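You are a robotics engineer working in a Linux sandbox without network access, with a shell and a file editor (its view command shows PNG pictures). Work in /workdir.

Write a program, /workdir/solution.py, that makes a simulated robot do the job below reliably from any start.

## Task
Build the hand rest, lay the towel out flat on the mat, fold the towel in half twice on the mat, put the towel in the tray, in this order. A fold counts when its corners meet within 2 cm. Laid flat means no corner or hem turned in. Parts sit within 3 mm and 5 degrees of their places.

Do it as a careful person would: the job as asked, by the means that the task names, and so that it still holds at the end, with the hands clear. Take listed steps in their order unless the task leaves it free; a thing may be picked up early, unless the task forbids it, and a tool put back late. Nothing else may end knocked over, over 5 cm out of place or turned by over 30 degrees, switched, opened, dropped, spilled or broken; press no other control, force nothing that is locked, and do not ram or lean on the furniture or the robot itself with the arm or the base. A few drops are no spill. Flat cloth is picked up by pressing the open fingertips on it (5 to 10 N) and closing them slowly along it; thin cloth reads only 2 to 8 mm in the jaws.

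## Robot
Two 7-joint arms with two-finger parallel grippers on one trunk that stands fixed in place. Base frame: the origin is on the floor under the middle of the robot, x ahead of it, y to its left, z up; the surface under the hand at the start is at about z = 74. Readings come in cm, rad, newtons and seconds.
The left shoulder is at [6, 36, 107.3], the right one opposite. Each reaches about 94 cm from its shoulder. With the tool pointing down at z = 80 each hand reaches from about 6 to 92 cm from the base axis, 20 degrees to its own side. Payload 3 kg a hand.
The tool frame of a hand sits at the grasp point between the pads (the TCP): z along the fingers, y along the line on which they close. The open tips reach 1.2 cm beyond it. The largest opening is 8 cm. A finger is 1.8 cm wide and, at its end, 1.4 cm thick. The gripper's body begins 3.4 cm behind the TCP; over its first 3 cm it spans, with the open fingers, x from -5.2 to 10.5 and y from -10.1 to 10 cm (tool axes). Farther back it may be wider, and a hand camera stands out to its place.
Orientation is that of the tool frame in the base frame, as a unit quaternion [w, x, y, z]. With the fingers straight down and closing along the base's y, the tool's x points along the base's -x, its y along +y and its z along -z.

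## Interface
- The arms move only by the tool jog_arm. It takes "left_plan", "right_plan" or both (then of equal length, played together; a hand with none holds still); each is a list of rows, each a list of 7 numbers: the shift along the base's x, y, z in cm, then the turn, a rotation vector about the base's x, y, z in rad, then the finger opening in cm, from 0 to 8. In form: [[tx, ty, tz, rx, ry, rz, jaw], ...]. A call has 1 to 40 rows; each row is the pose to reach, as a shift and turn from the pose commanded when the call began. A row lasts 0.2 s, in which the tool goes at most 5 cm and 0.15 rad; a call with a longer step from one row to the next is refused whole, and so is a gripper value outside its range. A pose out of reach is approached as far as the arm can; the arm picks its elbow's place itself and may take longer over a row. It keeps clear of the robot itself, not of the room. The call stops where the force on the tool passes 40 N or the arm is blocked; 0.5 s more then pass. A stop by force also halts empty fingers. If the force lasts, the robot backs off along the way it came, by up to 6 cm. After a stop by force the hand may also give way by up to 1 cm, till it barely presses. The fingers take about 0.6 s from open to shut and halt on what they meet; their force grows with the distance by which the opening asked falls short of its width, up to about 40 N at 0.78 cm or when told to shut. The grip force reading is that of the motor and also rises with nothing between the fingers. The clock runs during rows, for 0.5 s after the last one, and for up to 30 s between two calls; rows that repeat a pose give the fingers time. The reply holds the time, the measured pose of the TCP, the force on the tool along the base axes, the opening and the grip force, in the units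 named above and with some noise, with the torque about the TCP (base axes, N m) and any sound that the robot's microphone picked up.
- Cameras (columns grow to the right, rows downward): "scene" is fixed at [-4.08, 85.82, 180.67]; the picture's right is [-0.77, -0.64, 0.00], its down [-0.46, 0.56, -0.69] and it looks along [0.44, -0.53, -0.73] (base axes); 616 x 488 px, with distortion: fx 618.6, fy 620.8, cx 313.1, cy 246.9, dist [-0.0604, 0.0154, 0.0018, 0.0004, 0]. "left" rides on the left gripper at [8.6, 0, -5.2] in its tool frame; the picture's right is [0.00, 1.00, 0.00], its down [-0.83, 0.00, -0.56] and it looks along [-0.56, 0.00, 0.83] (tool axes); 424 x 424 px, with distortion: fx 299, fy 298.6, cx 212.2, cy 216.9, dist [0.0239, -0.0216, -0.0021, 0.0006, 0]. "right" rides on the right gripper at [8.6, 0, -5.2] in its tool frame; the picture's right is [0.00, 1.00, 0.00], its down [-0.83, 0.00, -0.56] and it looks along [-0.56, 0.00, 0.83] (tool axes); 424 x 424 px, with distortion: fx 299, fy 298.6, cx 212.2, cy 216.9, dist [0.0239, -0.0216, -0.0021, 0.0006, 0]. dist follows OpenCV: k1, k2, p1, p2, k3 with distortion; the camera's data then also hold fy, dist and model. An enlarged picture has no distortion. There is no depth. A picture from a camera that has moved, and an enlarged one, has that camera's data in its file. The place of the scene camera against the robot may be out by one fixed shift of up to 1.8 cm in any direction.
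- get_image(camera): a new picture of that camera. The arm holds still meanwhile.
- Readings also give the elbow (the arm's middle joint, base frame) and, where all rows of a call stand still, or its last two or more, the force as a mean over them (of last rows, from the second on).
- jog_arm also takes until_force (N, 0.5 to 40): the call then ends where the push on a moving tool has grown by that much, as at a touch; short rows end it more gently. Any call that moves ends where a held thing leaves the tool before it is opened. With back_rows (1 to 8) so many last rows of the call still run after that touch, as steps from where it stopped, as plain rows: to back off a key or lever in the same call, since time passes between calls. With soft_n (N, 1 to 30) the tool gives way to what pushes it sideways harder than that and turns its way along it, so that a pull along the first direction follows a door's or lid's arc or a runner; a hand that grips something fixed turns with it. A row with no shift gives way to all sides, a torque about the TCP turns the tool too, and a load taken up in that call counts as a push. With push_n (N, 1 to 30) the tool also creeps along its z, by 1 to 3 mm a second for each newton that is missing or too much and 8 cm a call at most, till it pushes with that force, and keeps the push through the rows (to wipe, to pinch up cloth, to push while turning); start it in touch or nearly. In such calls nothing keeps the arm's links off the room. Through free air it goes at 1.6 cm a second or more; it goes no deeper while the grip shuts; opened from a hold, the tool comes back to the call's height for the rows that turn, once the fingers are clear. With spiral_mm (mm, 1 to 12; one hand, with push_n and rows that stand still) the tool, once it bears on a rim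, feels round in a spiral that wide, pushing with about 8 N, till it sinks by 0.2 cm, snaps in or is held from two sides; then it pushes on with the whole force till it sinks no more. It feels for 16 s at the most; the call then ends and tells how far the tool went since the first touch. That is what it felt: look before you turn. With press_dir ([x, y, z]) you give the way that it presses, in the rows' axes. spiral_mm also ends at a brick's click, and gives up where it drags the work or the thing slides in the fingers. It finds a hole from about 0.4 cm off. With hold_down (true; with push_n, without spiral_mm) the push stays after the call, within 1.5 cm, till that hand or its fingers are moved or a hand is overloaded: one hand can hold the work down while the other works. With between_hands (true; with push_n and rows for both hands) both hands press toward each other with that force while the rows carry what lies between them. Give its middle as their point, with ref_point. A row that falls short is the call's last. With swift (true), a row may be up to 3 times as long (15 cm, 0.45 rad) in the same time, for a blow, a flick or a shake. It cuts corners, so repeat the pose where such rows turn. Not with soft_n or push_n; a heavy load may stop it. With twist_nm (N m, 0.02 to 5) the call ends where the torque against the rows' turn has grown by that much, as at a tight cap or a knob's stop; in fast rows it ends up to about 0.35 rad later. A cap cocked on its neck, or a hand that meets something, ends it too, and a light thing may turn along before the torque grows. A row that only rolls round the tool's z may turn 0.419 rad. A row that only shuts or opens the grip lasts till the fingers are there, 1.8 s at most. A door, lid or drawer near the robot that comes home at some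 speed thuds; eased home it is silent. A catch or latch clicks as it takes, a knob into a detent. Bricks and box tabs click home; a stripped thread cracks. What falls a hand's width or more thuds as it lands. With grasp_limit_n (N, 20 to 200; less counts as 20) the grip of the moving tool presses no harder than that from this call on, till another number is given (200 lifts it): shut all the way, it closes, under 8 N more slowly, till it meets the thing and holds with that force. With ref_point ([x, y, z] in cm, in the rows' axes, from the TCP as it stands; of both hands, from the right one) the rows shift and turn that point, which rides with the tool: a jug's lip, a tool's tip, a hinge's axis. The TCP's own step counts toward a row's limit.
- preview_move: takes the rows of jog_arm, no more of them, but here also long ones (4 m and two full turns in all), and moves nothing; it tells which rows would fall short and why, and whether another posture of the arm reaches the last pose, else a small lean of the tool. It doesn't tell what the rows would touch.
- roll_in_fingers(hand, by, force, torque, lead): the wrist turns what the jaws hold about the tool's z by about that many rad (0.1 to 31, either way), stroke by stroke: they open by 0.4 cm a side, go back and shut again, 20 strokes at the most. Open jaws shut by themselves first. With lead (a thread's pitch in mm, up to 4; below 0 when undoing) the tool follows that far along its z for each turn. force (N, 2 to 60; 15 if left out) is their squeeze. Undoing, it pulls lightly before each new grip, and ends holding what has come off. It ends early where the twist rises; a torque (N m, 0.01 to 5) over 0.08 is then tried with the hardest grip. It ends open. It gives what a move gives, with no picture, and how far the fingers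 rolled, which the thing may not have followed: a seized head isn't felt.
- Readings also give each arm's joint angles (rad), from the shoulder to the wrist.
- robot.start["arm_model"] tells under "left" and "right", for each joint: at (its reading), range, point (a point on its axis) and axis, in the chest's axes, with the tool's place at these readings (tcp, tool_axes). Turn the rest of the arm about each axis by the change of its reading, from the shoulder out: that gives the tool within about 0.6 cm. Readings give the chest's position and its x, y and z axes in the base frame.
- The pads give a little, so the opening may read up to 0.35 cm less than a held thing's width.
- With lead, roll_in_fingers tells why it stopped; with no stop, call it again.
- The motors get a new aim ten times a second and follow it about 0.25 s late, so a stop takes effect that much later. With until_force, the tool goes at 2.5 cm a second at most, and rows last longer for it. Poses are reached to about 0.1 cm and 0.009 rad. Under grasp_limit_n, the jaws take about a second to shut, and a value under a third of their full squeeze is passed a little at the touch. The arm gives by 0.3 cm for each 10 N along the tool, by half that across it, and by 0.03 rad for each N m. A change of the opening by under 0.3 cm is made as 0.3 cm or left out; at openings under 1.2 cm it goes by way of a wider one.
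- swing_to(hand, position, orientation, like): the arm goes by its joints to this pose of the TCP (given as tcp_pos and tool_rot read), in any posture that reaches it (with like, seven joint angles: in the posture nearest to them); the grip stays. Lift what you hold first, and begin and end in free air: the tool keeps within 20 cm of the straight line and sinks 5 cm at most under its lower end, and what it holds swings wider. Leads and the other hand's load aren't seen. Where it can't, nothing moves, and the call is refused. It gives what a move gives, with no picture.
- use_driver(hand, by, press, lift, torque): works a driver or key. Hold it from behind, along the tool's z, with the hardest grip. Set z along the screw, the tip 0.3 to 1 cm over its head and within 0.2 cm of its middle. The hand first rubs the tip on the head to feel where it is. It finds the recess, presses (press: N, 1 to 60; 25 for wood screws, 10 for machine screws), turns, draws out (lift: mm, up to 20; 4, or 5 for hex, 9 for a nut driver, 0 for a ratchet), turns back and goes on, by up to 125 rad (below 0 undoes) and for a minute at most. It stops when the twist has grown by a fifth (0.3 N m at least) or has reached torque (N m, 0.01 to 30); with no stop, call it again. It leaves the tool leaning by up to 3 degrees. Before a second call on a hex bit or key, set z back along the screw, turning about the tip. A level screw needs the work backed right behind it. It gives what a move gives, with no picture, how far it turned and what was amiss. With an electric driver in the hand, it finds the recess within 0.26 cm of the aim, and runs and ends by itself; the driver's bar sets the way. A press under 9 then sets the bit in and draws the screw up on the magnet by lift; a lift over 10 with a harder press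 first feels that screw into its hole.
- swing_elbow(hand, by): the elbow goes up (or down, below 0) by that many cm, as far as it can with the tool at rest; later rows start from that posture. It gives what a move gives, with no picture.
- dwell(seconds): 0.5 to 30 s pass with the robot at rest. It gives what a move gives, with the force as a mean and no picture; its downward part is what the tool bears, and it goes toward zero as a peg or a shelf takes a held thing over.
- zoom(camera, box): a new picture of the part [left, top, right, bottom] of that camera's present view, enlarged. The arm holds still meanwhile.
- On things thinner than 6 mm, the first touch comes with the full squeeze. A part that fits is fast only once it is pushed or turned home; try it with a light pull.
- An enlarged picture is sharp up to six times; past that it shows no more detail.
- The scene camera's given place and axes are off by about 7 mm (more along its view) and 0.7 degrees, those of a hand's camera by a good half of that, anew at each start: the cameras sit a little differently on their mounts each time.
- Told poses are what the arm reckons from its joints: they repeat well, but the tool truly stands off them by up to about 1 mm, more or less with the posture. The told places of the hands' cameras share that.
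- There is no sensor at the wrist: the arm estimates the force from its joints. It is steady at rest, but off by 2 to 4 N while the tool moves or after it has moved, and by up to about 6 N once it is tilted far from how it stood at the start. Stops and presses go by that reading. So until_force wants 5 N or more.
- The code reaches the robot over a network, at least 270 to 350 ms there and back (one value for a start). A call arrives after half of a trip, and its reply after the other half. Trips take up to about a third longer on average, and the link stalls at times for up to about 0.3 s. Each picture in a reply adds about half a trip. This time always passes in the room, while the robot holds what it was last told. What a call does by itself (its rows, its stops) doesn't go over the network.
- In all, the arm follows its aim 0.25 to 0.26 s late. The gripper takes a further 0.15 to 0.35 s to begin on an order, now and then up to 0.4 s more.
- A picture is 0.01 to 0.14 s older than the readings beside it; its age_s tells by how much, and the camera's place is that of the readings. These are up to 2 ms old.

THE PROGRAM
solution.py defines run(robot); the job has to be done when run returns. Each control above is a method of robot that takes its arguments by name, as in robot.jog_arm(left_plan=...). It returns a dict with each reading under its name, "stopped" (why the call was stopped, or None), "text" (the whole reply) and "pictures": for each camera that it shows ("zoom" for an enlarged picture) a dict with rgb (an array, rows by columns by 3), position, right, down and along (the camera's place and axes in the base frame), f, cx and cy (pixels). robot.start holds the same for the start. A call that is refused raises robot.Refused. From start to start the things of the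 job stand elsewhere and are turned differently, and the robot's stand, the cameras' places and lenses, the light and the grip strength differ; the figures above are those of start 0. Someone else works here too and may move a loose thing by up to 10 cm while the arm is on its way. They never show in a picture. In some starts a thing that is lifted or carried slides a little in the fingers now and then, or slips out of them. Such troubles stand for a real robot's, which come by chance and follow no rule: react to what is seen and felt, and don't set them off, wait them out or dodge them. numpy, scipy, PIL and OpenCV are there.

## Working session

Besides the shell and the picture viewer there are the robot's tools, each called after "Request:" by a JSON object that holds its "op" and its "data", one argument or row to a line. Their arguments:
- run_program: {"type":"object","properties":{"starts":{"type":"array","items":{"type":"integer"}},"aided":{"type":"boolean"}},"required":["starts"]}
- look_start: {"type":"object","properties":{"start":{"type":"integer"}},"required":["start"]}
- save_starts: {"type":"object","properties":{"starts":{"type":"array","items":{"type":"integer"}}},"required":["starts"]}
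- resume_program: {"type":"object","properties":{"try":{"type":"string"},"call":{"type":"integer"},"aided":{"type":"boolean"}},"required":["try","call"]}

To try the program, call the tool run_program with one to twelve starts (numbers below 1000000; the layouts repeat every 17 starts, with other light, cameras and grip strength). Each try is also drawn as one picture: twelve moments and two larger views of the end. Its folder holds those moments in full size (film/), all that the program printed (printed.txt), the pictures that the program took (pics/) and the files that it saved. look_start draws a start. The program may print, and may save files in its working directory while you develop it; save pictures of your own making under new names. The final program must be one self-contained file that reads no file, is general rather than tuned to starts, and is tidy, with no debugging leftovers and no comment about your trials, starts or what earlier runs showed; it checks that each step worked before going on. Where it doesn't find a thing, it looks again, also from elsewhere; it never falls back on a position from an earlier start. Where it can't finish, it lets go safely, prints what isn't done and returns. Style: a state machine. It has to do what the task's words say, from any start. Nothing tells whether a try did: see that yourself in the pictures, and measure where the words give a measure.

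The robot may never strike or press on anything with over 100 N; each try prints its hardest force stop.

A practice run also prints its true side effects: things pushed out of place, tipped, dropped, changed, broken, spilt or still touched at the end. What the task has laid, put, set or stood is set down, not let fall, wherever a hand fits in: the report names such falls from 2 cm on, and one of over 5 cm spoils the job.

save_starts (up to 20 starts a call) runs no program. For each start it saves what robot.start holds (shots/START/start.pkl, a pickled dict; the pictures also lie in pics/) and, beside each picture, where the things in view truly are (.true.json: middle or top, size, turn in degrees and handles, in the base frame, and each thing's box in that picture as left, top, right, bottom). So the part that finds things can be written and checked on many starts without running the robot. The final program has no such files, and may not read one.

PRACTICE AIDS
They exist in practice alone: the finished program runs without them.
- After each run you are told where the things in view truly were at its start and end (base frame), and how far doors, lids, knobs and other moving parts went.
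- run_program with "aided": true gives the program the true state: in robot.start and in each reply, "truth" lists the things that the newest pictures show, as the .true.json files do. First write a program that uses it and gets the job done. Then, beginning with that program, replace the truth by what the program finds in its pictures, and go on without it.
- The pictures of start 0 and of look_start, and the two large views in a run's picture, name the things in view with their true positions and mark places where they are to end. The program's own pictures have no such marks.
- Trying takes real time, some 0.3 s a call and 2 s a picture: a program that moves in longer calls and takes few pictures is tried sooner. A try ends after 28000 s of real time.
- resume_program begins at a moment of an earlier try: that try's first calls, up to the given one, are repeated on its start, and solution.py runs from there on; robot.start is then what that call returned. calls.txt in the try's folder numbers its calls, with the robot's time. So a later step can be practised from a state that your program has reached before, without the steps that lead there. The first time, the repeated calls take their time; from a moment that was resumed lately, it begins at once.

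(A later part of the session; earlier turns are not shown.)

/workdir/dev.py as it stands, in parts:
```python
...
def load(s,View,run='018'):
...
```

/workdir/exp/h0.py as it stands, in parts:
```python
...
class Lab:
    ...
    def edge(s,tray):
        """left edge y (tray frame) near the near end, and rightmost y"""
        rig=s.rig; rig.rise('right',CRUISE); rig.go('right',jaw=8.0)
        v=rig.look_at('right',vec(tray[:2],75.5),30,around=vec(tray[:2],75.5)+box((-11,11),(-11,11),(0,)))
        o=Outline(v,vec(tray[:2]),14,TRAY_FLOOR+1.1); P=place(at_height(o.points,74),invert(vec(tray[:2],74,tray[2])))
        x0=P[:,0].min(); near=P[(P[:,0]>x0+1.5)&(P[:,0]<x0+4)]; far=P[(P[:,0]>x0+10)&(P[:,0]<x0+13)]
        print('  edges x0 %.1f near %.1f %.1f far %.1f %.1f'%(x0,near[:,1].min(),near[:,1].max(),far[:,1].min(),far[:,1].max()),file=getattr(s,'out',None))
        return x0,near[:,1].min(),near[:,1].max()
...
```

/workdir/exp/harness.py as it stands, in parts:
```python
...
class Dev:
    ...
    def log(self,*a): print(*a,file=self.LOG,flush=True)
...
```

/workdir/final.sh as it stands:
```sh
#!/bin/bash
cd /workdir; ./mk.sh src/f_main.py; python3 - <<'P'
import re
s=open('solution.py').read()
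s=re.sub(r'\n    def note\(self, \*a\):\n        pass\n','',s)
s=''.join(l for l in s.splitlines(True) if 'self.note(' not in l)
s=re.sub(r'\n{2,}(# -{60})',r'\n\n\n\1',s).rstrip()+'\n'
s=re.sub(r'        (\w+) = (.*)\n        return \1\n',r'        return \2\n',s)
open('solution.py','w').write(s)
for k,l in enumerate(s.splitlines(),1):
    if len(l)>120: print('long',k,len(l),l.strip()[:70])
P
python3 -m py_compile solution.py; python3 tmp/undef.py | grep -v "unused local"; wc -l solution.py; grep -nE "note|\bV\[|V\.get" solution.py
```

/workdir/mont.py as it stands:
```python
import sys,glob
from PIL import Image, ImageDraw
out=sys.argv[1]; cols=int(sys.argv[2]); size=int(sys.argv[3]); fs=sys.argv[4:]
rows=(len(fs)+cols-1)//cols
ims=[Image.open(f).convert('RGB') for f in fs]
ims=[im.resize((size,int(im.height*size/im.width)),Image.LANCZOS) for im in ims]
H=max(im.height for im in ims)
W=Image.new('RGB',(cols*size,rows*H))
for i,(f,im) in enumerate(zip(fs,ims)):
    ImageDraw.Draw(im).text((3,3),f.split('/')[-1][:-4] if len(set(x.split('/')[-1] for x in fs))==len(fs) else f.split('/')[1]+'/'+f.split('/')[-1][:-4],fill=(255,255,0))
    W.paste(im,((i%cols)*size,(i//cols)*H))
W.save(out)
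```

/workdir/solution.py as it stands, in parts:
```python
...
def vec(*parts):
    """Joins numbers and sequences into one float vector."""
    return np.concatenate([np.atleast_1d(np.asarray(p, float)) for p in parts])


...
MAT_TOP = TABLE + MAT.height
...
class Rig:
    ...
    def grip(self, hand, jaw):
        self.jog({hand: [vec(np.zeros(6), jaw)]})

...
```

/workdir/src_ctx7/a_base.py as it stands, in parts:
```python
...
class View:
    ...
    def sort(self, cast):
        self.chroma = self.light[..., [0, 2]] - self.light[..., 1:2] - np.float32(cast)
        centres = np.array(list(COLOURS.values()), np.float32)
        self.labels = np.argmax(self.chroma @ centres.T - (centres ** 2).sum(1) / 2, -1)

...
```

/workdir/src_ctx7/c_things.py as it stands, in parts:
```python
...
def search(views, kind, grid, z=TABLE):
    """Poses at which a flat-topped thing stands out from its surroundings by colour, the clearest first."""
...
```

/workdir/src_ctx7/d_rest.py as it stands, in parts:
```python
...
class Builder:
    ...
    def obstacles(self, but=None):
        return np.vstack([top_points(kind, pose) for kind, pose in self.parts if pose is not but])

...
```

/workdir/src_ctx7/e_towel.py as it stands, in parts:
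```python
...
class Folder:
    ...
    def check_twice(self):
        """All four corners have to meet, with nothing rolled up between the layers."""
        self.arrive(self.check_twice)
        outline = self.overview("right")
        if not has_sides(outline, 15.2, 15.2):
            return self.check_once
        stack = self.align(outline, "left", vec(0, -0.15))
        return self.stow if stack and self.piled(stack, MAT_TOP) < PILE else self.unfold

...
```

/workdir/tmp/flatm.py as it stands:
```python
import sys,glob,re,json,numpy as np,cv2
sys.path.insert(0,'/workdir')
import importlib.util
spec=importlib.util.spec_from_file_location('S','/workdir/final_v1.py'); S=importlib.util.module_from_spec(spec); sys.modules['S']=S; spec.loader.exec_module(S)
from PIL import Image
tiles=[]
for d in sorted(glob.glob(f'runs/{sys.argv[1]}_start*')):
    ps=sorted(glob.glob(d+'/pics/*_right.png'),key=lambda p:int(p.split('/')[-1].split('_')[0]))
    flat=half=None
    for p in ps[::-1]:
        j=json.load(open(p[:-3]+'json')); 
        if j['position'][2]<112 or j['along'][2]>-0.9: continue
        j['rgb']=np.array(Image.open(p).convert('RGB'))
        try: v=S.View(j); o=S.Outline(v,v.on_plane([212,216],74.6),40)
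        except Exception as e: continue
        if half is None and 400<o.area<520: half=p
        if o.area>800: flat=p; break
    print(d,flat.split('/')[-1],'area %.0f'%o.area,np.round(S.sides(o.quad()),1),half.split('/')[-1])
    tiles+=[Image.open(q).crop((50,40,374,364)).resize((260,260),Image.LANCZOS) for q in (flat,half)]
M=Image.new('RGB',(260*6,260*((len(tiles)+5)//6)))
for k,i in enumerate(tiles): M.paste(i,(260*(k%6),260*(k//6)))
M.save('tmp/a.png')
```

Request:
{"op": "resume_program", "data": {
  "try": "049_start103",
  "call": 58,
  "aided": true
}}

```text
start 103: the program ran to its end; ended at 112 s after 2 calls; force stops 1, the hardest at 45 N; side effects: rest cushion is still touched; picture: runs/050_start103/film.png
truly, at the start (base frame, cm): hand rest foot middle [64.4, 28.5, 75.4], turned -90.0 degrees; hand rest leg middle [37.5, 34.6, 77.1], turned 75.0 degrees; hand rest leg middle [37.3, 18.7, 77.1], turned -68.0 degrees; hand rest cradle middle [47.0, 28.7, 75.3], turned -93.0 degrees; hand rest cushion middle [55.8, 29.7, 75.5], turned -85.0 degrees; towel middle [77.6, -28.8, 76.1], its own corners [[70.6, -37.5, 76.2], [75.8, -26.9, 74.2], [70.7, -23.9, 74.8], [82.7, -33.2, 77.6]], 27% lying open; mat top [53.5, -2.6, 74.2], turned 90.0 degrees; tray top [46.6, -34.2, 74.4], turned -91.0 degrees; tray middle [46.6, -34.2, 75.1], turned -91.0 degrees
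truly, at the end (base frame, cm): hand rest foot middle [64.4, 28.5, 75.4], turned -90.0 degrees; hand rest cradle middle [57.6, -4.6, 75.5], turned -90.0 degrees; hand rest cushion middle [53.9, 24.0, 75.7], turned -85.0 degrees; towel middle [77.6, -28.8, 76.1], its own corners [[70.6, -37.5, 76.2], [75.8, -26.9, 74.2], [70.7, -23.9, 74.8], [82.7, -33.2, 77.6]], 27% lying open; mat top [53.5, -2.6, 74.2], turned 90.0 degrees; tray top [46.6, -34.2, 74.4], turned -91.0 degrees; hand rest leaflet middle [85.3, 11.0, 87.3], turned -76.0 degrees; tray middle [46.6, -34.2, 75.1], turned -91.0 degrees
truly, parts that move: light switch rocker turns from -7 (shut) to 7 (open) degrees: 7 at the start, 7 to 7 on the way, 7 at the end
time_s: 110.8
left_tcp_pos: [53.92, 23.42, 77.37]
left_tool_rot: [-0.003, 0.672, 0.74, 0.003]
left_wrist_force: [1.7, -0.8, -2.6]
left_ft_torque: [0.01, 0.22, 0.02]
left_gripper_width: 4.3
left_grip_force: 43.1
left_joint angles: [-0.077, 0.476, 0.276, 2.363, -0.403, 0.346, -0.923]
left_elbow: [27.7, 35.4, 131.69]
right_tcp_pos: [32.97, -55.1, 109.95]
right_tool_rot: [-0.001, 0.0, 1.0, 0.001]
right_wrist_force: [1.8, -2.7, -0.6]
right_ft_torque: [0.18, 0.27, 0.05]
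right_gripper_width: 8.0
right_grip_force: 0.0
right_joint angles: [-0.105, -0.796, -0.433, 2.639, -0.319, 1.265, -0.318]
right_elbow: [-11.59, -37.6, 134.8]
left joints allow a turn about the tool's z of: [3.142, -4.014]
chest position: [-0.0, -0.1, 107.3]
chest axes: [[1.0, -0.0001, 0.0002], [0.0001, 1.0, 0.0008], [-0.0002, -0.0008, 1.0]]
stops so far: 1, the hardest at 45 N
stopped in row 8 (left hand): the force on the tool
left hand rest foot [64.4, 28.5, 75.4] -90.0 0 [74.0, 76.8]
left hand rest leg [37.5, 34.6, 77.1] 75.0 0 [74.0, 80.2]
left hand rest leg [37.3, 18.7, 77.1] -68.0 0 [74.0, 80.2]
left hand rest cradle [57.6, -4.6, 75.5] -90.0 0 [74.2, 76.8]
left hand rest cushion [53.9, 24.0, 75.7] -85.0 0 [74.2, 77.2]
left towel [77.6, -28.8, 76.1] None None None
left mat None 90.0 None None
left tray None -91.0 None None
left hand rest leaflet [85.3, 11.0, 87.3] -76.0 0 [74.0, 100.5]
left tray [46.6, -34.2, 75.1] -91.0 0 [74.0, 76.2]
scene hand rest foot [64.4, 28.5, 75.4] -90.0 0 [74.0, 76.8]
scene hand rest cradle [57.6, -4.6, 75.5] -90.0 0 [74.2, 76.8]
scene hand rest cushion [53.9, 24.0, 75.7] -85.0 0 [74.2, 77.2]
scene towel [77.6, -28.8, 76.1] None None None
scene mat None 90.0 None None
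scene tray None -91.0 None None
scene hand rest leaflet [85.3, 11.0, 87.3] -76.0 0 [74.0, 100.5]
scene tray [46.6, -34.2, 75.1] -91.0 0 [74.0, 76.2]
```

```bash
cd /workdir && ls runs/050_start103/pics | tail -6; f=$(ls runs/050_start103/pics/*.png | sort -V | tail -2); python3 mont.py tmp/a.png 2 700 $f; grep -h "Looking\|STOP" runs/04[0-5]_start*/log.txt | grep -i "left hand" | cut -c1-130 | awk '{$2="";print}' | sed 's/row [0-9]*//' | sort | uniq -c | sort -rn | head
```

```text
075_left.json
075_left.png
076_scene.json
076_scene.png
     21 STOP  stopped in  (left hand): it sank and bears again, or is held from two sides; the commanded pose is now th
     12 STOP  stopped in  (left hand): the held thing left the tool; the commanded pose is now the measured one
      6 STOP  stopped in  (left hand): the force on the tool passed its limit at 40 N (the readings are from after the
      1 STOP  stopped in  (left hand): the force on the tool passed its limit at 44 N (the readings are from after the
```

View /workdir/tmp/a.png

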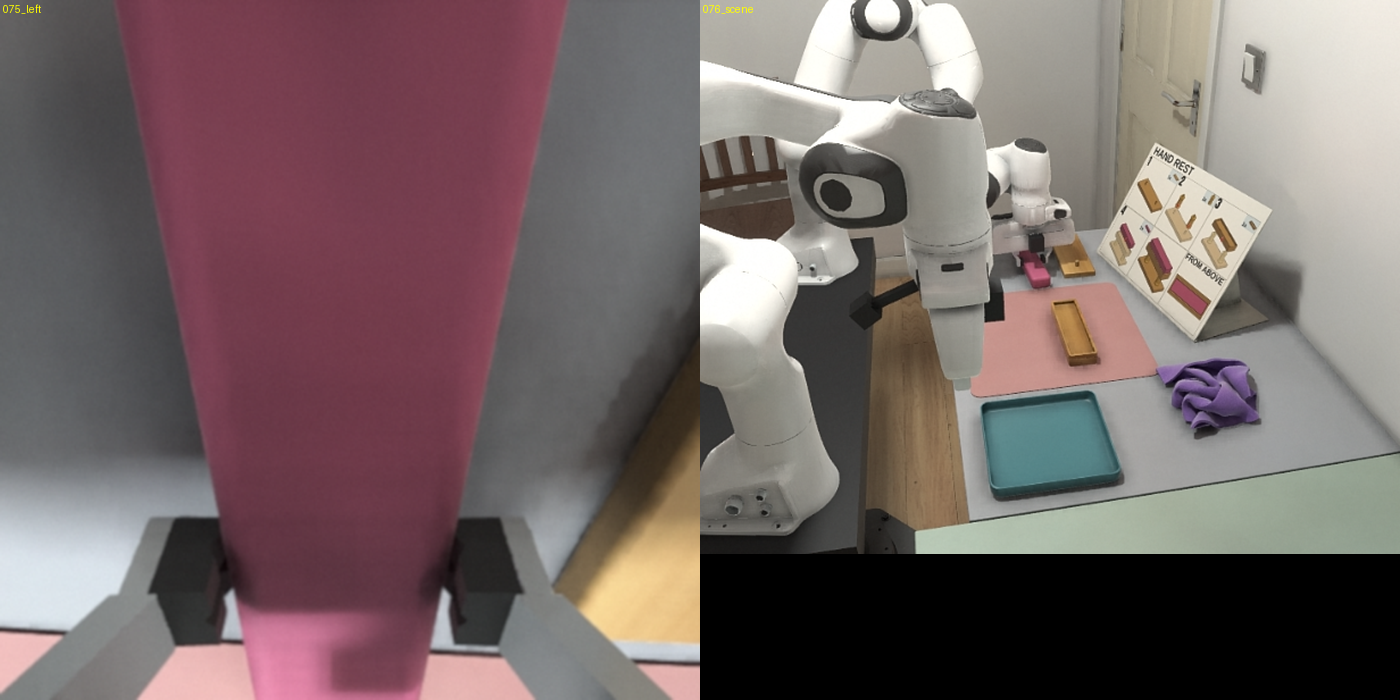

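```bash
cd /workdir; for d in runs/04[0-5]_start*; do [ -f $d/log.txt ] && echo "$(basename $d) $(grep -E ' (touch|spiral) |SETBACK.*place' $d/log.txt | sed -E 's/^ *[0-9]+ //; s/SETBACK [0-9]+ the /FAIL:/; s/ does not.*//; s/stopped in row [0-9]+ \(left hand\): (.{8}).*/\1/; s/ +/ /g; s/ (True|False) *//; s/ -?0\.0?[0-9]? *\]/]/; s/touch //' | tr '\n' ' ')"; done | grep -E "spiral|FAIL" | cut -c1-420
```

```text
044_start0 [ 0.03 -0.04 0.01] [-0. 0.06 1.34] spiral [ 0.03 0.06 -0.02] None  [ 0.01 -0.02 -0.01] [ 0.1 -0.02 -0.01] 
044_start1 [ 0.04 -0.02 0.06] [-0.03 -0.04 1.45] spiral [ 0.19 -0.03 0.06] it sank  [ 0.07 -0.02 0.] [ 0.06 0.02 0.01] 
044_start13 [0.02 0.05 1.32] spiral [0.09 0.08 0.01] None  [-0.07 0.02 0.8] spiral [ 0.04 0.08 0.77] None  FAIL:leg [-0.03 -0.09 1.59] spiral [-0.02 -0.02 0.21] it sank  [ 0.02 -0.01 0.12] [ 0.07 -0.05 -0.01] 
044_start14 [ 0.01 -0. 0.02] [ 0.13 -0.01 1.1] spiral [ 0.07 -0.01 -0.04] None  [ 0.05 0.06 -0.02] [ 0.06 -0.04 0.02] 
044_start2 [-0.05 0.02 1.39] spiral [ 0.07 -0.07 -0.01] it sank  [-0.01 -0.06 1.35] spiral [ 0.04 0.02 -0.03] it sank  [ 0.02 -0.03 0.06] [ 0.01 -0.03 0.29] 
044_start4 [ 0. -0.04 2.] spiral [ 0.25 -0.37 1.47] the held FAIL:leg [-0.02 0.02 0.05] [ 0.05 0.03 1.56] spiral [ 0.1 -0.02 0.19] it sank  [-0.01 -0.07 0.37] [-0.04 0.05 0.] 
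044_start5 [ 0.01 0.08 1.41] spiral [-0.02 0.08 0.01] it sank  [-0.02 0.09 1.26] spiral [ 0.07 0.04 -0.07] None  [ 0.03 0.01 -0.02] [ 0.01 -0.04 0.] 
044_start6 [ 0.05 0.11 1.31] spiral [ 0.07 0.05 -0.01] None  [ 0.03 -0.05 1.37] spiral [ 0.21 -0.02 -0.02] it sank  [ 0.08 0.08 1.69] spiral [ 0.05 -0.27 1.71] None  FAIL:cradle [ 0.02 -0.03 0.01] [ 0.01 -0.04 0.] 
044_start7 [-0.03 0.06 1.43] spiral [-0.19 0.26 0.03] it sank  [-0. -0. 2.04] spiral [ 0.56 -0.15 0.58] it sank  [ 0.03 -0.05 0.02] [-0.01 -0. 0.03] 
044_start8 [ 0.03 0.03 1.36] spiral [ 0.04 0.06 -0.01] None  [0.06 0.02 0.03] [ 0.04 -0.03 0.] [ 0.04 0.01 0.01] 
044_start9 [ 0.04 -0.02 1.36] spiral [ 0.13 -0.09 0.02] it sank  [0.04 0.07 1.18] spiral [ 0.08 -0.07 0.] None  [-0. 0.01 0.04] [ 0.04 0.02 0.86] spiral [ 0.29 0.12 0.43] None  FAIL:cushion [ 0.06 -0.06 0.38] spiral [ 0.08 0.04 0.02] None  
045_start17 [-0.04 0.01 1.17] spiral [ 0.09 0.16 -0.03] None  [ 0.02 -0.01 -0.04] [ 0.05 -0.04 0.02] [-0. -0.04 0.58] spiral [-0.02 0.01 0.58] None  FAIL:cushion [-0.02 -0.01 1.07] spiral [ 0.08 0.13 0.38] it sank  
045_start18 [-0.01 0.1 0.05] [ 0.03 -0.02 1.38] spiral [0.14 0.03 0.02] it sank  [-0.01 -0.01 0.] [0.04 0.04 0.] 
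045_start19 [-0. -0.02 1.39] spiral [ 0.07 -0.04 0.03] it sank  [-0.03 0.03 0.02] [ 0.01 -0.1 -0.02] [ 0.04 -0.01 -0.02] 
045_start20 [0.03 0.01 1.38] spiral [0.03 0.06 0.] it sank  [ 0.09 0.03 0.03] [ 0.07 -0.05 -0.03] [ 0.02 -0.01 -0.01] 
045_start21 [ 0.11 0.05 1.17] spiral [ 0.1 0.05 0.03] None  [-0.04 -0.06 1.61] spiral [ 0.15 -0.03 0.2] it sank  [0. 0.07 0.1] [-0.03 0.02 -0.02] 
045_start22 [-0.02 0.04 1.39] spiral [-0.11 0.06 0.] it sank  [-0.08 -0.04 1.43] spiral [ 0.06 -0.07 0.03] it sank  [ 0.09 -0. 0.04] [ 0.06 -0.04 0.02] 
045_start27 [-0. -0.03 1.4] spiral [ 0.03 0.03 0.02] it sank  [-0.02 -0.03 -0.] [ 0.02 -0.01 0.05] [ 0.02 -0.04 0.81] spiral [ 0.14 0.08 0.78] None  FAIL:cushion [ 0.07 0.02 0.] 
045_start28 [ 0.06 0.02 1.63] spiral [-0.07 -0.23 0.21] it sank  [ 0.08 -0.01 1.43] spiral [ 0.09 0.09 0.05] it sank  [ 0.04 0.04 0.15] [ 0.02 -0.08 -0.01] 
045_start29 [ 0.01 0.02 -0.04] [-0.03 -0.02 1.38] spiral [ 0.07 0.04 -0.04] None  [-0.05 -0.07 -0.03] [ 0.04 -0.05 0.02] 
045_start31 [ 0.03 0.04 1.21] spiral [ 0.08 0.1 -0.02] None  [ 0.06 -0.07 0.04] [ 0.01 0.05 -0.01] [ 0.05 -0.13 0.01] 
045_start32 [ 0.12 -0.01 1.15] spiral [ 0.09 0. -0.02] None  [-0.01 0.06 0.01] [ 0.07 0.04 0.01] [ 0.06 0.02 -0.02] 
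045_start33 [ 0.04 0.01 1.35] spiral [-0.03 0.05 -0.03] it sank  [ 0. -0.01 1.34] spiral [ 0.11 0.12 -0.04] None  [ 0.05 0.06 -0.02] [ 0.05 -0.04 0.] 
```

```bash
cd /workdir && cat > tmp/seq.py <<'E'
import sys,glob,json
from PIL import Image,ImageDraw
d=sys.argv[1]; lo=int(sys.argv[2]); hi=int(sys.argv[3]); size=int(sys.argv[4]) if len(sys.argv)>4 else 150; minz=float(sys.argv[5]) if len(sys.argv)>5 else 108
ps=sorted([p for p in glob.glob(f'runs/{d}/pics/*.png')],key=lambda p:int(p.split('/')[-1].split('_')[0]))
T=[]
for p in ps:
    n=int(p.split('/')[-1].split('_')[0]); j=json.load(open(p[:-3]+'json'))
    if not lo<=n<=hi or j['position'][2]<minz or 'scene' in p: continue
    i=Image.open(p).convert('RGB').resize((size,size),Image.LANCZOS).rotate(180); ImageDraw.Draw(i).text((2,2),f"{n}{p.split('_')[-1][0]}",fill=(255,255,0)); T.append(i)
c=1500//size; M=Image.new('RGB',(c*size,size*((len(T)+c-1)//c)))
for k,i in enumerate(T): M.paste(i,(size*(k%c),size*(k//c)))
M.save(sys.argv[6] if len(sys.argv)>6 else 'tmp/a.png')
E
python3 tmp/seq.py 049_start106 330 990 150 108; python3 tmp/seq.py 049_start110 230 670 150 108 tmp/b.png
```

```text
(no output)
```

View /workdir/tmp/a.png

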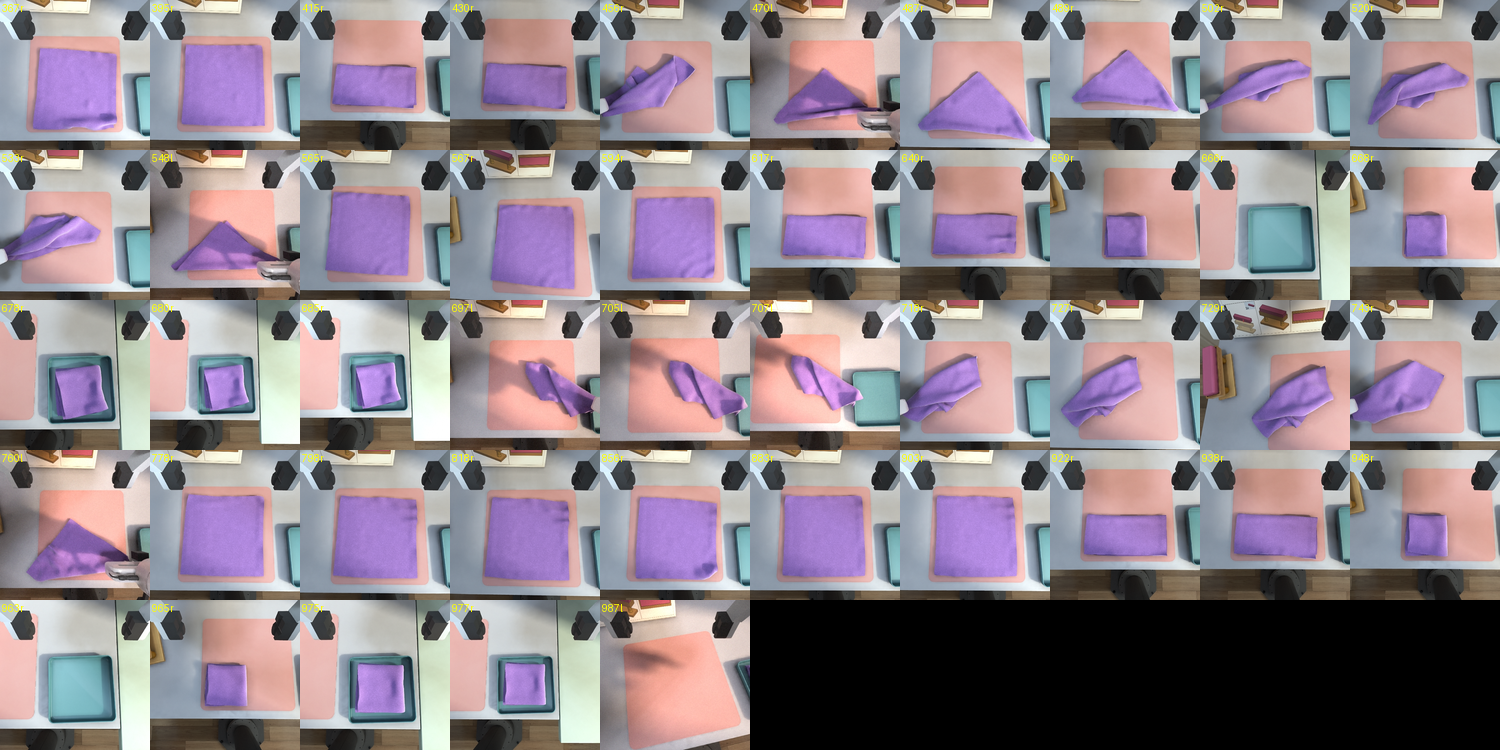

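View /workdir/tmp/b.png

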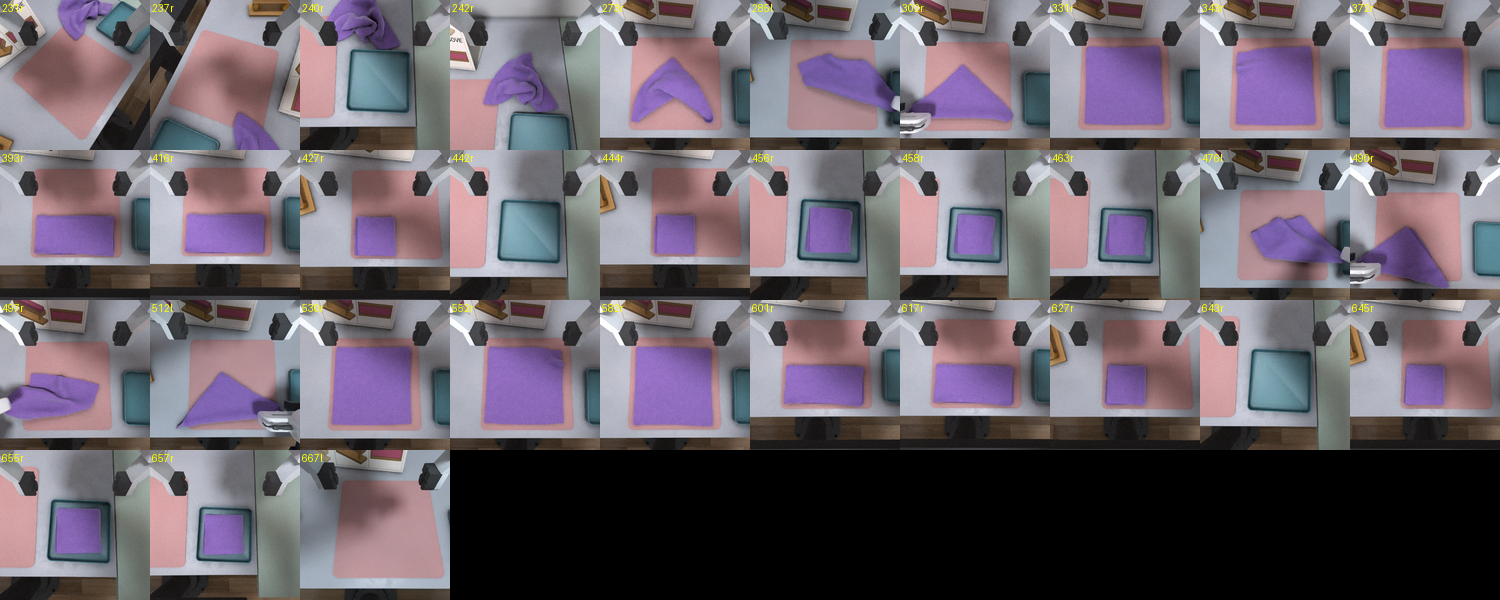

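View /workdir/start0/pics/000_scene.png

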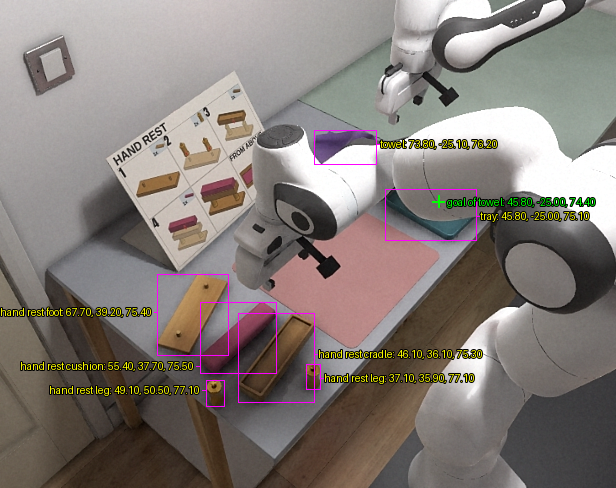

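```bash
cd /workdir && grep -n "MAT_TOP + 0.4" -B4 -A4 src/d_rest.py; grep -n "lay_triangle" src/e_towel.py; grep -n "def align" -A12 src/e_towel.py; for d in runs/04[45]_start*; do grep -h "stack twice\|stack stowed" $d/log.txt | head -3 | cut -c1-120 | sed "s/^/$(basename $d | cut -c10-)/"; done | head -64
```

```text
248-        way = np.linspace(start, goal, count)
249-        for pose in way:
250-            local = np.abs(place(obstacles, invert(compose(pose, grip))))
251-            near = (local[:, 0] < kind.length / 2 + 1.0) & (local[:, 1] < kind.width / 2 + 1.0)
252:            pose[2] = max(MAT_TOP + 0.4, obstacles[near, 2].max(initial=0) + 0.7) - grip[2]
253-            while hand_clearance(pose, kind.width, obstacles) < 0.5:
254-                pose[2] += 0.5
255-        way[0, 2], way[-1, 2] = max(way[0, 2], start[2] + 0.4), goal[2] + above
256-        levels = np.maximum(way[1:, 2], way[:-1, 2])
326:        return partial(self.lay_triangle, free)
328:    def lay_triangle(self, keeper):
436:    def align(self, outline, side, offset):
437-        """Nudges the top corner to its place over the lowest one; returns the stack if its corners then meet."""
438-        for tries in range(3):
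439-            stack = self.stack(outline, side, MAT_TOP)
440-            way = self.lowest[side] + offset @ stack.axes - stack.top
441-            self.note("stack", stack, way, (side, tries, stack.spread(self.lowest[side])))
442-            if tries == 2 or not 0.5 < np.linalg.norm(way) < 4:
443-                break
444-            self.nudge(stack.top + vec(3, 3.5) @ stack.axes, way)
445-        return stack if stack.spread(self.lowest[side]) < MEET + 0.3 * np.linalg.norm(offset) else None
446-
447-    def fold_once(self, outline):
448-        """Lays the far edge on the near one, with both hands."""
0  331 stack twice l 0 (-0.1 -0.2) (-0.5 0.0) (0.2 0.8) max 1.1 seen 0.9 way (-0.4 -0.7) err (-0.0 -0.1)
0  338 stack twice l 1 (-0.1 -0.2) (-0.5 -0.1) (-0.2 0.4) max 0.6 seen 0.6 way (0.2 -0.3) err (-0.2 -0.1)
0  359 stack stowed l 0 (-0.1 -0.2) (-0.4 -0.4) (-0.3 0.5) max 0.9 seen 0.8 way (0.0 0.0) err (-0.0 -0.1)
1  430 stack twice l 0 (0.8 -0.7) (0.1 0.1) (0.9 0.4) max 1.1 seen 1.1 way (-0.6 -0.4) err (-0.0 -0.1)
1  437 stack twice l 1 (0.8 -0.7) (0.0 0.0) (0.5 0.3) max 1.1 seen 1.1 way (-0.1 0.0) err (-0.1 -0.4)
1  458 stack stowed l 0 (0.5 -0.5) (-0.1 -0.0) (0.3 0.6) max 1.1 seen 0.9 way (0.0 0.0) err (-0.1 -0.3)
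13  342 stack twice l 0 (-0.1 -0.3) (-0.6 0.6) (-0.5 1.3) max 1.6 seen 1.6 way (0.6 -1.3) err (0.1 -0.1)
13  349 stack twice l 1 (0.1 -0.6) (-0.3 -0.2) (-0.2 0.4) max 1.0 seen 1.1 way (0.3 -0.3) err (-0.0 -0.1)
13  368 stack stowed l 0 (0.1 -0.1) (-0.2 0.7) (-0.3 1.7) max 1.8 seen 1.8 way (0.0 0.0) err (0.2 -0.0)
14  346 stack twice l 0 (0.4 -0.4) (3.6 0.0) (0.1 1.2) max 3.7 seen 1.3 way (0.0 -0.9) err (0.0 -0.5)
14  353 stack twice l 1 (0.4 -0.4) (3.8 0.1) (0.2 0.5) max 3.8 seen 1.0 way (0.1 -0.5) err (-0.2 -0.2)
14  372 stack stowed l 0 (0.3 -0.4) (2.7 -0.1) (0.1 0.8) max 2.8 seen 1.2 way (0.0 0.0) err (-0.0 -0.1)
2  489 stack twice l 0 (-0.1 -0.4) (-0.6 -0.0) (-0.2 0.9) max 1.3 seen 1.2 way (0.0 -0.7) err (-0.1 -0.1)
2  496 stack twice l 1 (-0.1 -0.5) (-0.6 -0.0) (-0.3 0.3) max 0.8 seen 1.0 way (0.1 -0.0) err (-0.1 -0.1)
2  517 stack stowed l 0 (-0.2 -0.3) (-0.8 0.0) (-0.8 0.6) max 1.1 seen 1.0 way (0.0 0.0) err (0.0 -0.1)
3  340 stack twice l 0 (0.3 -0.5) (0.1 -0.5) (-0.1 1.1) max 1.6 seen 1.3 way (0.0 -0.7) err (0.1 -0.3)
3  347 stack twice l 1 (0.4 -0.9) (0.1 -0.9) (0.0 0.5) max 1.5 seen 1.2 way (0.0 -0.3) err (0.0 -0.2)
3  368 stack stowed l 0 (0.7 -0.3) (0.4 -0.1) (0.3 1.3) max 1.7 seen 1.4 way (0.0 0.0) err (-0.1 -0.0)
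4  470 stack twice l 0 (0.7 -0.6) (0.0 0.1) (1.2 0.5) max 1.3 seen 1.4 way (-1.0 -0.5) err (0.1 -0.0)
4  477 stack twice l 1 (0.6 -0.7) (-0.2 -0.1) (0.1 0.2) max 1.0 seen 1.5 way (0.3 -0.0) err (0.0 -0.3)
4  496 stack stowed l 0 (0.4 -0.2) (-0.2 -0.3) (-0.2 0.6) max 1.0 seen 0.7 way (0.0 0.0) err (0.2 -0.2)
5  349 stack twice l 0 (0.6 -0.6) (0.6 -0.3) (0.2 1.2) max 1.8 seen 1.5 way (0.2 -0.8) err (-0.1 -0.3)
5  356 stack twice l 1 (0.7 -0.8) (0.6 -0.6) (0.3 0.8) max 1.6 seen 1.6 way (0.2 -0.5) err (-0.2 -0.2)
5  363 stack twice l 2 (0.7 -0.8) (0.6 -0.6) (0.3 0.6) max 1.5 seen 1.4 way (0.1 -0.5) err (-0.1 -0.1)
6  413 stack twice l 0 (0.1 -0.6) (-0.2 -0.3) (0.8 0.2) max 1.1 seen 1.2 way (-0.9 -0.2) err (0.1 -0.0)
6  420 stack twice l 1 (0.1 -0.6) (-0.3 -0.4) (-0.2 0.2) max 0.9 seen 0.6 way (0.2 -0.1) err (0.0 -0.1)
6  441 stack stowed l 0 (0.2 -0.3) (-0.3 -0.3) (-0.2 0.6) max 1.0 seen 0.9 way (0.0 0.0) err (0.1 -0.1)
7  451 stack twice l 0 (0.1 -0.6) (0.1 -0.0) (0.6 0.4) max 1.1 seen 0.8 way (-0.7 -0.3) err (-0.1 -0.2)
7  458 stack twice l 1 (0.1 -0.6) (-0.0 -0.1) (0.1 0.3) max 0.9 seen 0.8 way (-0.2 -0.2) err (-0.0 -0.2)
7  479 stack stowed l 0 (0.2 -0.6) (0.1 0.4) (0.5 1.2) max 1.8 seen 1.6 way (0.0 0.0) err (0.1 -0.1)
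8  320 stack twice l 0 (-0.2 -0.6) (-0.1 -0.7) (0.3 0.5) max 1.3 seen 1.0 way (-0.5 -0.3) err (-0.0 -0.1)
8  327 stack twice l 1 (-0.2 -0.6) (-0.2 -0.8) (-0.2 0.4) max 1.2 seen 1.1 way (0.0 -0.3) err (-0.0 -0.0)
8  348 stack stowed l 0 (-0.2 -0.1) (-0.4 -0.2) (-0.5 0.8) max 1.0 seen 0.9 way (0.0 0.0) err (0.2 -0.0)
9  356 stack twice l 0 (0.2 -0.9) (0.2 -0.6) (0.4 0.8) max 1.7 seen 1.4 way (-0.2 -0.6) err (-0.1 -0.2)
9  363 stack twice l 1 (0.3 -1.1) (0.2 -0.8) (0.3 0.4) max 1.5 seen 1.1 way (-0.2 -0.3) err (-0.1 -0.2)
9  382 stack stowed l 0 (0.5 -0.3) (0.5 -0.3) (0.4 1.4) max 1.7 seen 1.4 way (0.0 0.0) err (-0.3 -0.2)
17  388 stack twice l 0 (0.5 -0.6) (-0.2 0.1) (0.1 0.8) max 1.5 seen 1.1 way (0.2 -0.5) err (0.1 -0.4)
17  395 stack twice l 1 (0.6 -0.9) (-0.2 -0.2) (0.2 0.4) max 1.4 seen 1.3 way (0.2 -0.4) err (-0.0 -0.1)
17  484 stack stowed l 0 (0.5 -0.2) (-0.4 -0.1) (-0.4 1.0) max 1.5 seen 0.9 way (0.0 0.0) err (0.1 -0.2)
18  480 stack twice l 0 (-0.2 -0.6) (-0.6 -0.3) (-0.1 0.8) max 1.4 seen 1.3 way (0.0 -1.0) err (-0.0 0.1)
18  487 stack twice l 1 (-0.1 -0.7) (-0.5 -0.4) (-0.2 0.3) max 1.0 seen 0.8 way (0.4 -0.3) err (-0.2 -0.1)
18  494 stack twice l 2 (-0.1 -0.7) (-0.5 -0.4) (-0.2 0.3) max 1.0 seen 0.7 way (0.5 -0.2) err (-0.3 -0.2)
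19  493 stack twice l 0 (0.5 -0.5) (0.2 -0.2) (0.6 1.2) max 1.7 seen 1.1 way (-0.3 -0.7) err (-0.1 -0.4)
19  500 stack twice l 1 (0.4 -0.9) (0.1 -0.7) (0.4 0.7) max 1.6 seen 1.5 way (-0.0 -0.5) err (-0.2 -0.1)
19  507 stack twice l 2 (0.5 -1.0) (0.2 -0.8) (0.4 0.3) max 1.3 seen 1.1 way (0.0 -0.0) err (-0.2 -0.2)
20  592 stack twice l 0 (0.3 -0.5) (0.1 -0.5) (-0.1 1.1) max 1.6 seen 1.2 way (0.1 -0.5) err (0.3 -0.6)
20  672 stack stowed l 0 (0.2 0.8) (-0.0 0.6) (-0.4 1.9) max 1.9 seen 1.8 way (0.0 0.0) err (0.4 -0.2)
20  783 stack twice l 0 (0.1 -0.3) (-0.6 -0.5) (-0.6 0.5) max 1.1 seen 0.9 way (0.6 -0.2) err (-0.0 -0.2)
21  353 stack twice l 0 (-0.1 -0.4) (-0.5 0.1) (-0.2 0.9) max 1.3 seen 0.8 way (0.2 -0.2) err (0.0 -0.5)
21  451 stack stowed l 0 (0.2 1.0) (-0.3 0.7) (-0.2 2.1) max 2.1 seen 2.1 way (0.0 0.0) err (-0.0 0.0)
21  641 stack twice l 0 (-0.3 -0.5) (-0.7 -0.5) (0.2 0.8) max 1.6 seen 1.5 way (-0.6 -0.8) err (0.1 -0.1)
22  433 stack twice l 0 (0.3 -0.6) (-0.2 -0.6) (0.2 0.8) max 1.5 seen 1.0 way (0.1 -0.4) err (-0.2 -0.3)
22  522 stack stowed l 0 (1.0 0.2) (0.5 0.1) (0.1 1.4) max 1.5 seen 1.1 way (0.0 0.0) err (0.0 -0.1)
22  633 stack twice l 0 (0.2 -0.3) (-0.3 0.4) (-0.3 0.9) max 1.3 seen 1.4 way (0.4 -0.7) err (0.1 -0.0)
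27  363 stack twice l 0 (0.3 -0.7) (-0.4 -0.4) (0.3 0.5) max 1.2 seen 1.0 way (0.2 -0.1) err (0.1 -0.3)
27  454 stack stowed l 0 (0.5 -0.0) (-0.1 -0.2) (-0.3 1.0) max 1.3 seen 1.2 way (0.0 0.0) err (0.1 0.1)
27  677 stack twice l 0 (0.2 -0.2) (-0.4 -0.2) (0.3 1.1) max 1.5 seen 1.2 way (-0.2 -0.7) err (0.0 -0.1)
28  408 stack twice l 0 (-0.3 -0.5) (-0.5 -0.4) (-0.1 0.5) max 1.0 seen 1.0 way (-0.1 -0.5) err (0.1 -0.1)
28  415 stack twice l 1 (-0.3 -0.5) (-0.5 -0.5) (-0.2 0.3) max 0.9 seen 0.7 way (0.0 -0.2) err (0.0 -0.2)
28  487 stack stowed l 0 (-0.0 -0.5) (-0.0 -0.8) (-0.1 0.3) max 1.1 seen 1.0 way (0.0 0.0) err (0.1 -0.1)
29  335 stack twice l 0 (0.0 -0.6) (-0.4 -0.2) (-0.0 0.6) max 1.2 seen 0.9 way (0.1 -0.5) err (-0.0 -0.2)
29  425 stack stowed l 0 (0.1 1.3) (-0.5 1.5) (-0.5 2.8) max 2.8 seen 2.7 way (0.0 0.0) err (0.6 -0.0)
29  592 stack twice l 0 (0.1 -0.3) (-0.4 -0.1) (0.2 1.0) max 1.3 seen 1.1 way (-0.2 -0.8) err (0.0 -0.1)
31  392 stack twice l 0 (0.5 -0.6) (-0.3 -0.4) (-0.0 0.9) max 1.6 seen 1.0 way (0.4 -0.7) err (0.0 -0.2)
```

```bash
cd /workdir && python3 - <<'E'
import glob,re,json,numpy as np
for d in sorted(glob.glob('runs/04[45]_start*')):
    L=open(d+'/log.txt').read().split('\n'); seq=[]; state=''; got=False
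    for l in L:
        m=re.match(r'([a-z_]+) \d+ ',l)
        if m:
            state=m.group(1)
            if state=='unfold': seq=['UN']
            if state=='begin': seq=[]
            if state in('lift','regrasp','take_point','take_pair','fold_once'): seq.append({'lift':'li','regrasp':'re','take_point':'pt','take_pair':'pair','fold_once':'F'}[state])
            got=False
        m=re.search(r"len ([\d.]+)",l)
        if m and state=='regrasp': seq[-1]+=m.group(1)
        m=re.search(r"corner (left|right) \[ *([-\d.]+) +([-\d.]+).*err \[ *([-\d.]+) +([-\d.]+)",l)
        if m and seq: seq[-1]+=':'+m.group(1)[0]+(m.group(2)[:2] if state=='take_pair' else '')+'(%.0f)'%np.hypot(float(m.group(4)),float(m.group(5)))
        m=re.search(r"own (\[.*)",l)
        if m and state=='check_twice' and not got:
            z=np.sort(np.array(json.loads(m.group(1)))[:,2]); got=True
            print(d[8:].replace('_start',''),'dz %.1f gap %.1f'%(z[3]-z[0],z[3]-z[2]),' '.join(seq[-8:])); seq=['..']
E
```

```text
0 dz 1.8 gap 0.6 li:r(11) re26.6 li:l(0) re39.8:r(0) pt:l(0):l(0) F
1 dz 2.3 gap 1.0 pair:l38(1):r38(0):r39(0) li:r(0) li:r(8) re29.8 li:l(0) re39.7:r(0) pt:l(0) F
13 dz 1.7 gap 0.6 li:r(5) re34.2:l(0) pt:r(0):r(0) F
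13 dz 2.2 gap 1.2 UN li:r(0) re34.7:l(0) pt:r(0) F
14 dz 4.0 gap 2.6 li:l(0) re40.1:r(0) pt:l(0) pair:l39(0):r40(1) pair:l66(0):r66(0) F
2 dz 2.0 gap 0.9 re28.9 li:r(10) re29.1 li:r(3) re37.4:l(0) pt:r(0) pair:l33(0):r35(0) F
3 dz 2.5 gap 1.5 li:r(0) li:l(0):l(0) re34.6:r(0) pt:l(0) pair:l39(0):r42(0) F
4 dz 2.1 gap 1.4 li:r(0) re37.1:l(0) pt:r(1) pair:l38(0):r40(0):r40(0) pair:l66(0):r64(0) F
5 dz 2.6 gap 1.4 li:l(0) re41.3:r(0) pt:l(0) pair:l40(0):r37(0) F
5 dz 1.5 gap 0.3 UN li:r(1) re36.4:l(0) pt:r(0) F
5 dz 2.1 gap 1.2 UN li:l(0) re37.3:r(0) pt:l(0):l(0) F
5 dz 2.1 gap 1.2 UN li:r(0) re33.5:l(3) pt:r(0) pair:l42(0):r38(0) F
6 dz 1.8 gap 0.8 li:r(7) re30.3 li:r(0):r(0) re34.6:l(3) pt re36.5:r(0) pt:l(0):l(0) F
7 dz 2.4 gap 0.9 re37.3:l(0) pt:r(0):r(0) li:l(0) re39.7:r(0) pt:l(0) pair:l67(0):r65(0):r65(0) pair:l67(0):r65(0) F
8 dz 2.1 gap 0.8 pair:l56(0):r55(0) li:r(0) re38.0:l(0) pt:r(0):r(0) F
9 dz 2.6 gap 1.4 li:r(0) re39.9:l(0) pt:r(0) pair:l33(0):r34(0) F
17 dz 2.4 gap 1.1 li:r(11) re27.3 li:l(0) re35.3:r(1) pt:l(1):l(1) pair:l39(0):r41(0) F
17 dz 2.1 gap 0.5 UN li:r(0) re36.4:l(0) pt:r(0) F
18 dz 2.2 gap 0.9 pt:l(1) pair:l68(0):r68(0) pair:l37(0):r36(0) pair:l66(0):r64(0) F pair:l38(0):l38(0) pair:l65(0):r67(0) F
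18 dz 1.8 gap 0.7 UN li:r(0) re36.3:l(0) pt:r(0) F
19 dz 2.6 gap 1.1 li:l(0) re39.7:r(0) pt:l(0) pair:l34(0):l35(0):r32(0) pair:l59(0):r61(0) F pair:l33(0):r33(0) F
19 dz 1.9 gap 0.6 UN li:r(0) re35.6:l(0) pt:r(0) F
20 dz 2.6 gap 1.2 re22.9 li:l(0) re38.9:r(0) pt:l(0):l(0) pair:l42(0):r61(0) F pair:l38(0):r38(0) F
20 dz 1.6 gap 0.6 UN li:r(0) re37.1:l(0) pt:r(0) F
21 dz 2.2 gap 0.6 li:r(0) re36.8:l(0) pt:r(2) pair:l42(0):r37(0) pair:l37(0):r37(0) F
21 dz 2.3 gap 1.0 li:r(0) re36.9:l(0) pt:r(0) li:r(0) re41.1:l(0) pair:l38(0):l39(0):r37(0) pair:l63(0):r66(0) F
22 dz 2.7 gap 1.5 li:l(0):l(0) li:l(11) re29.5 li:l(0) re41.0:r(0) pt:l(0) pair:l39(0):r37(0) F
22 dz 1.6 gap 0.5 UN li:r(0) re36.3:l(0) pt:r(0):r(0) F
27 dz 2.2 gap 1.2 li:r(6) re34.4:l(0) pt:r(0) pair:l40(0):r40(0) F
27 dz 2.5 gap 1.6 pt:r(0) li:r(0) re39.0:l(0) pt:r(0) pair:l66(1):r65(2) pair:l40(0):r41(0) pair:l66(0):r65(0) F
28 dz 2.4 gap 0.7 re35.6:l(0) pt re38.1:r(0) pt:l(0) pair:l38(0):r41(0) pair:l66(0):r65(0):r64(0) pair:l66(0):r64(0) F
28 dz 1.8 gap 0.4 UN li:r(0) re34.2:l(0) pt:r(0):r(0) pair:l41(0):r58(0) F
29 dz 1.7 gap 0.6 li:r(0):r(0) re36.4:l(0) pt:r(0) pair:l38(0):r39(0) F
29 dz 2.1 gap 1.2 li:r(0) re39.2:l(0) pt:r(0) li:r(0) re39.9:l(0) pt:r(0) pair:l37(0):r40(0) F
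31 dz 2.6 gap 1.5 li:l(1) re40.2:r(0) pt:l(0) pair:l39(0):r41(2) pair:l66(0):r64(0) pair:l38(0):r38(0) F
31 dz 2.2 gap 0.9 UN li:r(0) re34.9:l(0) pt:r(0) F
32 dz 2.2 gap 1.3 li:r(5) re34.9:l(0) pt:r(0) pair:l39(0):r37(0) F
32 dz 1.8 gap 0.5 UN li:r(0) re22.3 li:r(3) re36.9:l(0) pt:r(0) F
32 dz 2.0 gap 1.0 UN li:l(0) re37.3:r(0) pt:l(0):l(0) li:l(0) re39.5:r(0) pt:l(0) F
33 dz 2.3 gap 1.3 li:r(0) re39.8:l(0) pt:r(0) li:r(0) re40.3:l(0) pt:r(0) pair:l38(0):r38(0) F
33 dz 2.2 gap 1.1 re26.4 li:l(8) re29.4 li:r(1) re35.7:l(0) pt:r(0):r(0) pair:l38(0):r38(0) F
```

```bash
cd /workdir && python3 - <<'E'
s=open('src/d_rest.py').read()
s=s.replace("""        way = np.linspace(start, goal, count)
        for pose in way:""","""        way = np.linspace(start, goal, count)
        # A part may sag in the fingers, and the ends of a long one the most.
        gap = 0.6 + 0.035 * kind.length
        for pose in way:""")
s=s.replace("pose[2] = max(MAT_TOP + 0.4, obstacles[near, 2].max(initial=0) + 0.7) - grip[2]","pose[2] = obstacles[near, 2].max(initial=MAT_TOP) + gap - grip[2]")
open('src/d_rest.py','w').write(s)
s=open('src/e_towel.py').read()
assert 'vec(0, -0.15)' in s
s=s.replace('vec(0, -0.15)','vec(0.2, -0.15)')
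open('src/e_towel.py','w').write(s)
E
./final.sh; diff solution.py final_v1.py; cp solution.py final_v2.py
```

```text
unused globals {'run'}
unused methods set()
1744 solution.py
1052,1053d1051
<         # A part may sag in the fingers, and the ends of a long one the most.
<         gap = 0.6 + 0.035 * kind.length
1057c1055
<             pose[2] = obstacles[near, 2].max(initial=MAT_TOP) + gap - grip[2]
---
>             pose[2] = max(MAT_TOP + 0.4, obstacles[near, 2].max(initial=0) + 0.7) - grip[2]
1652c1650
<         stack = self.align(outline, "left", vec(0.2, -0.15))
---
>         stack = self.align(outline, "left", vec(0, -0.15))
```

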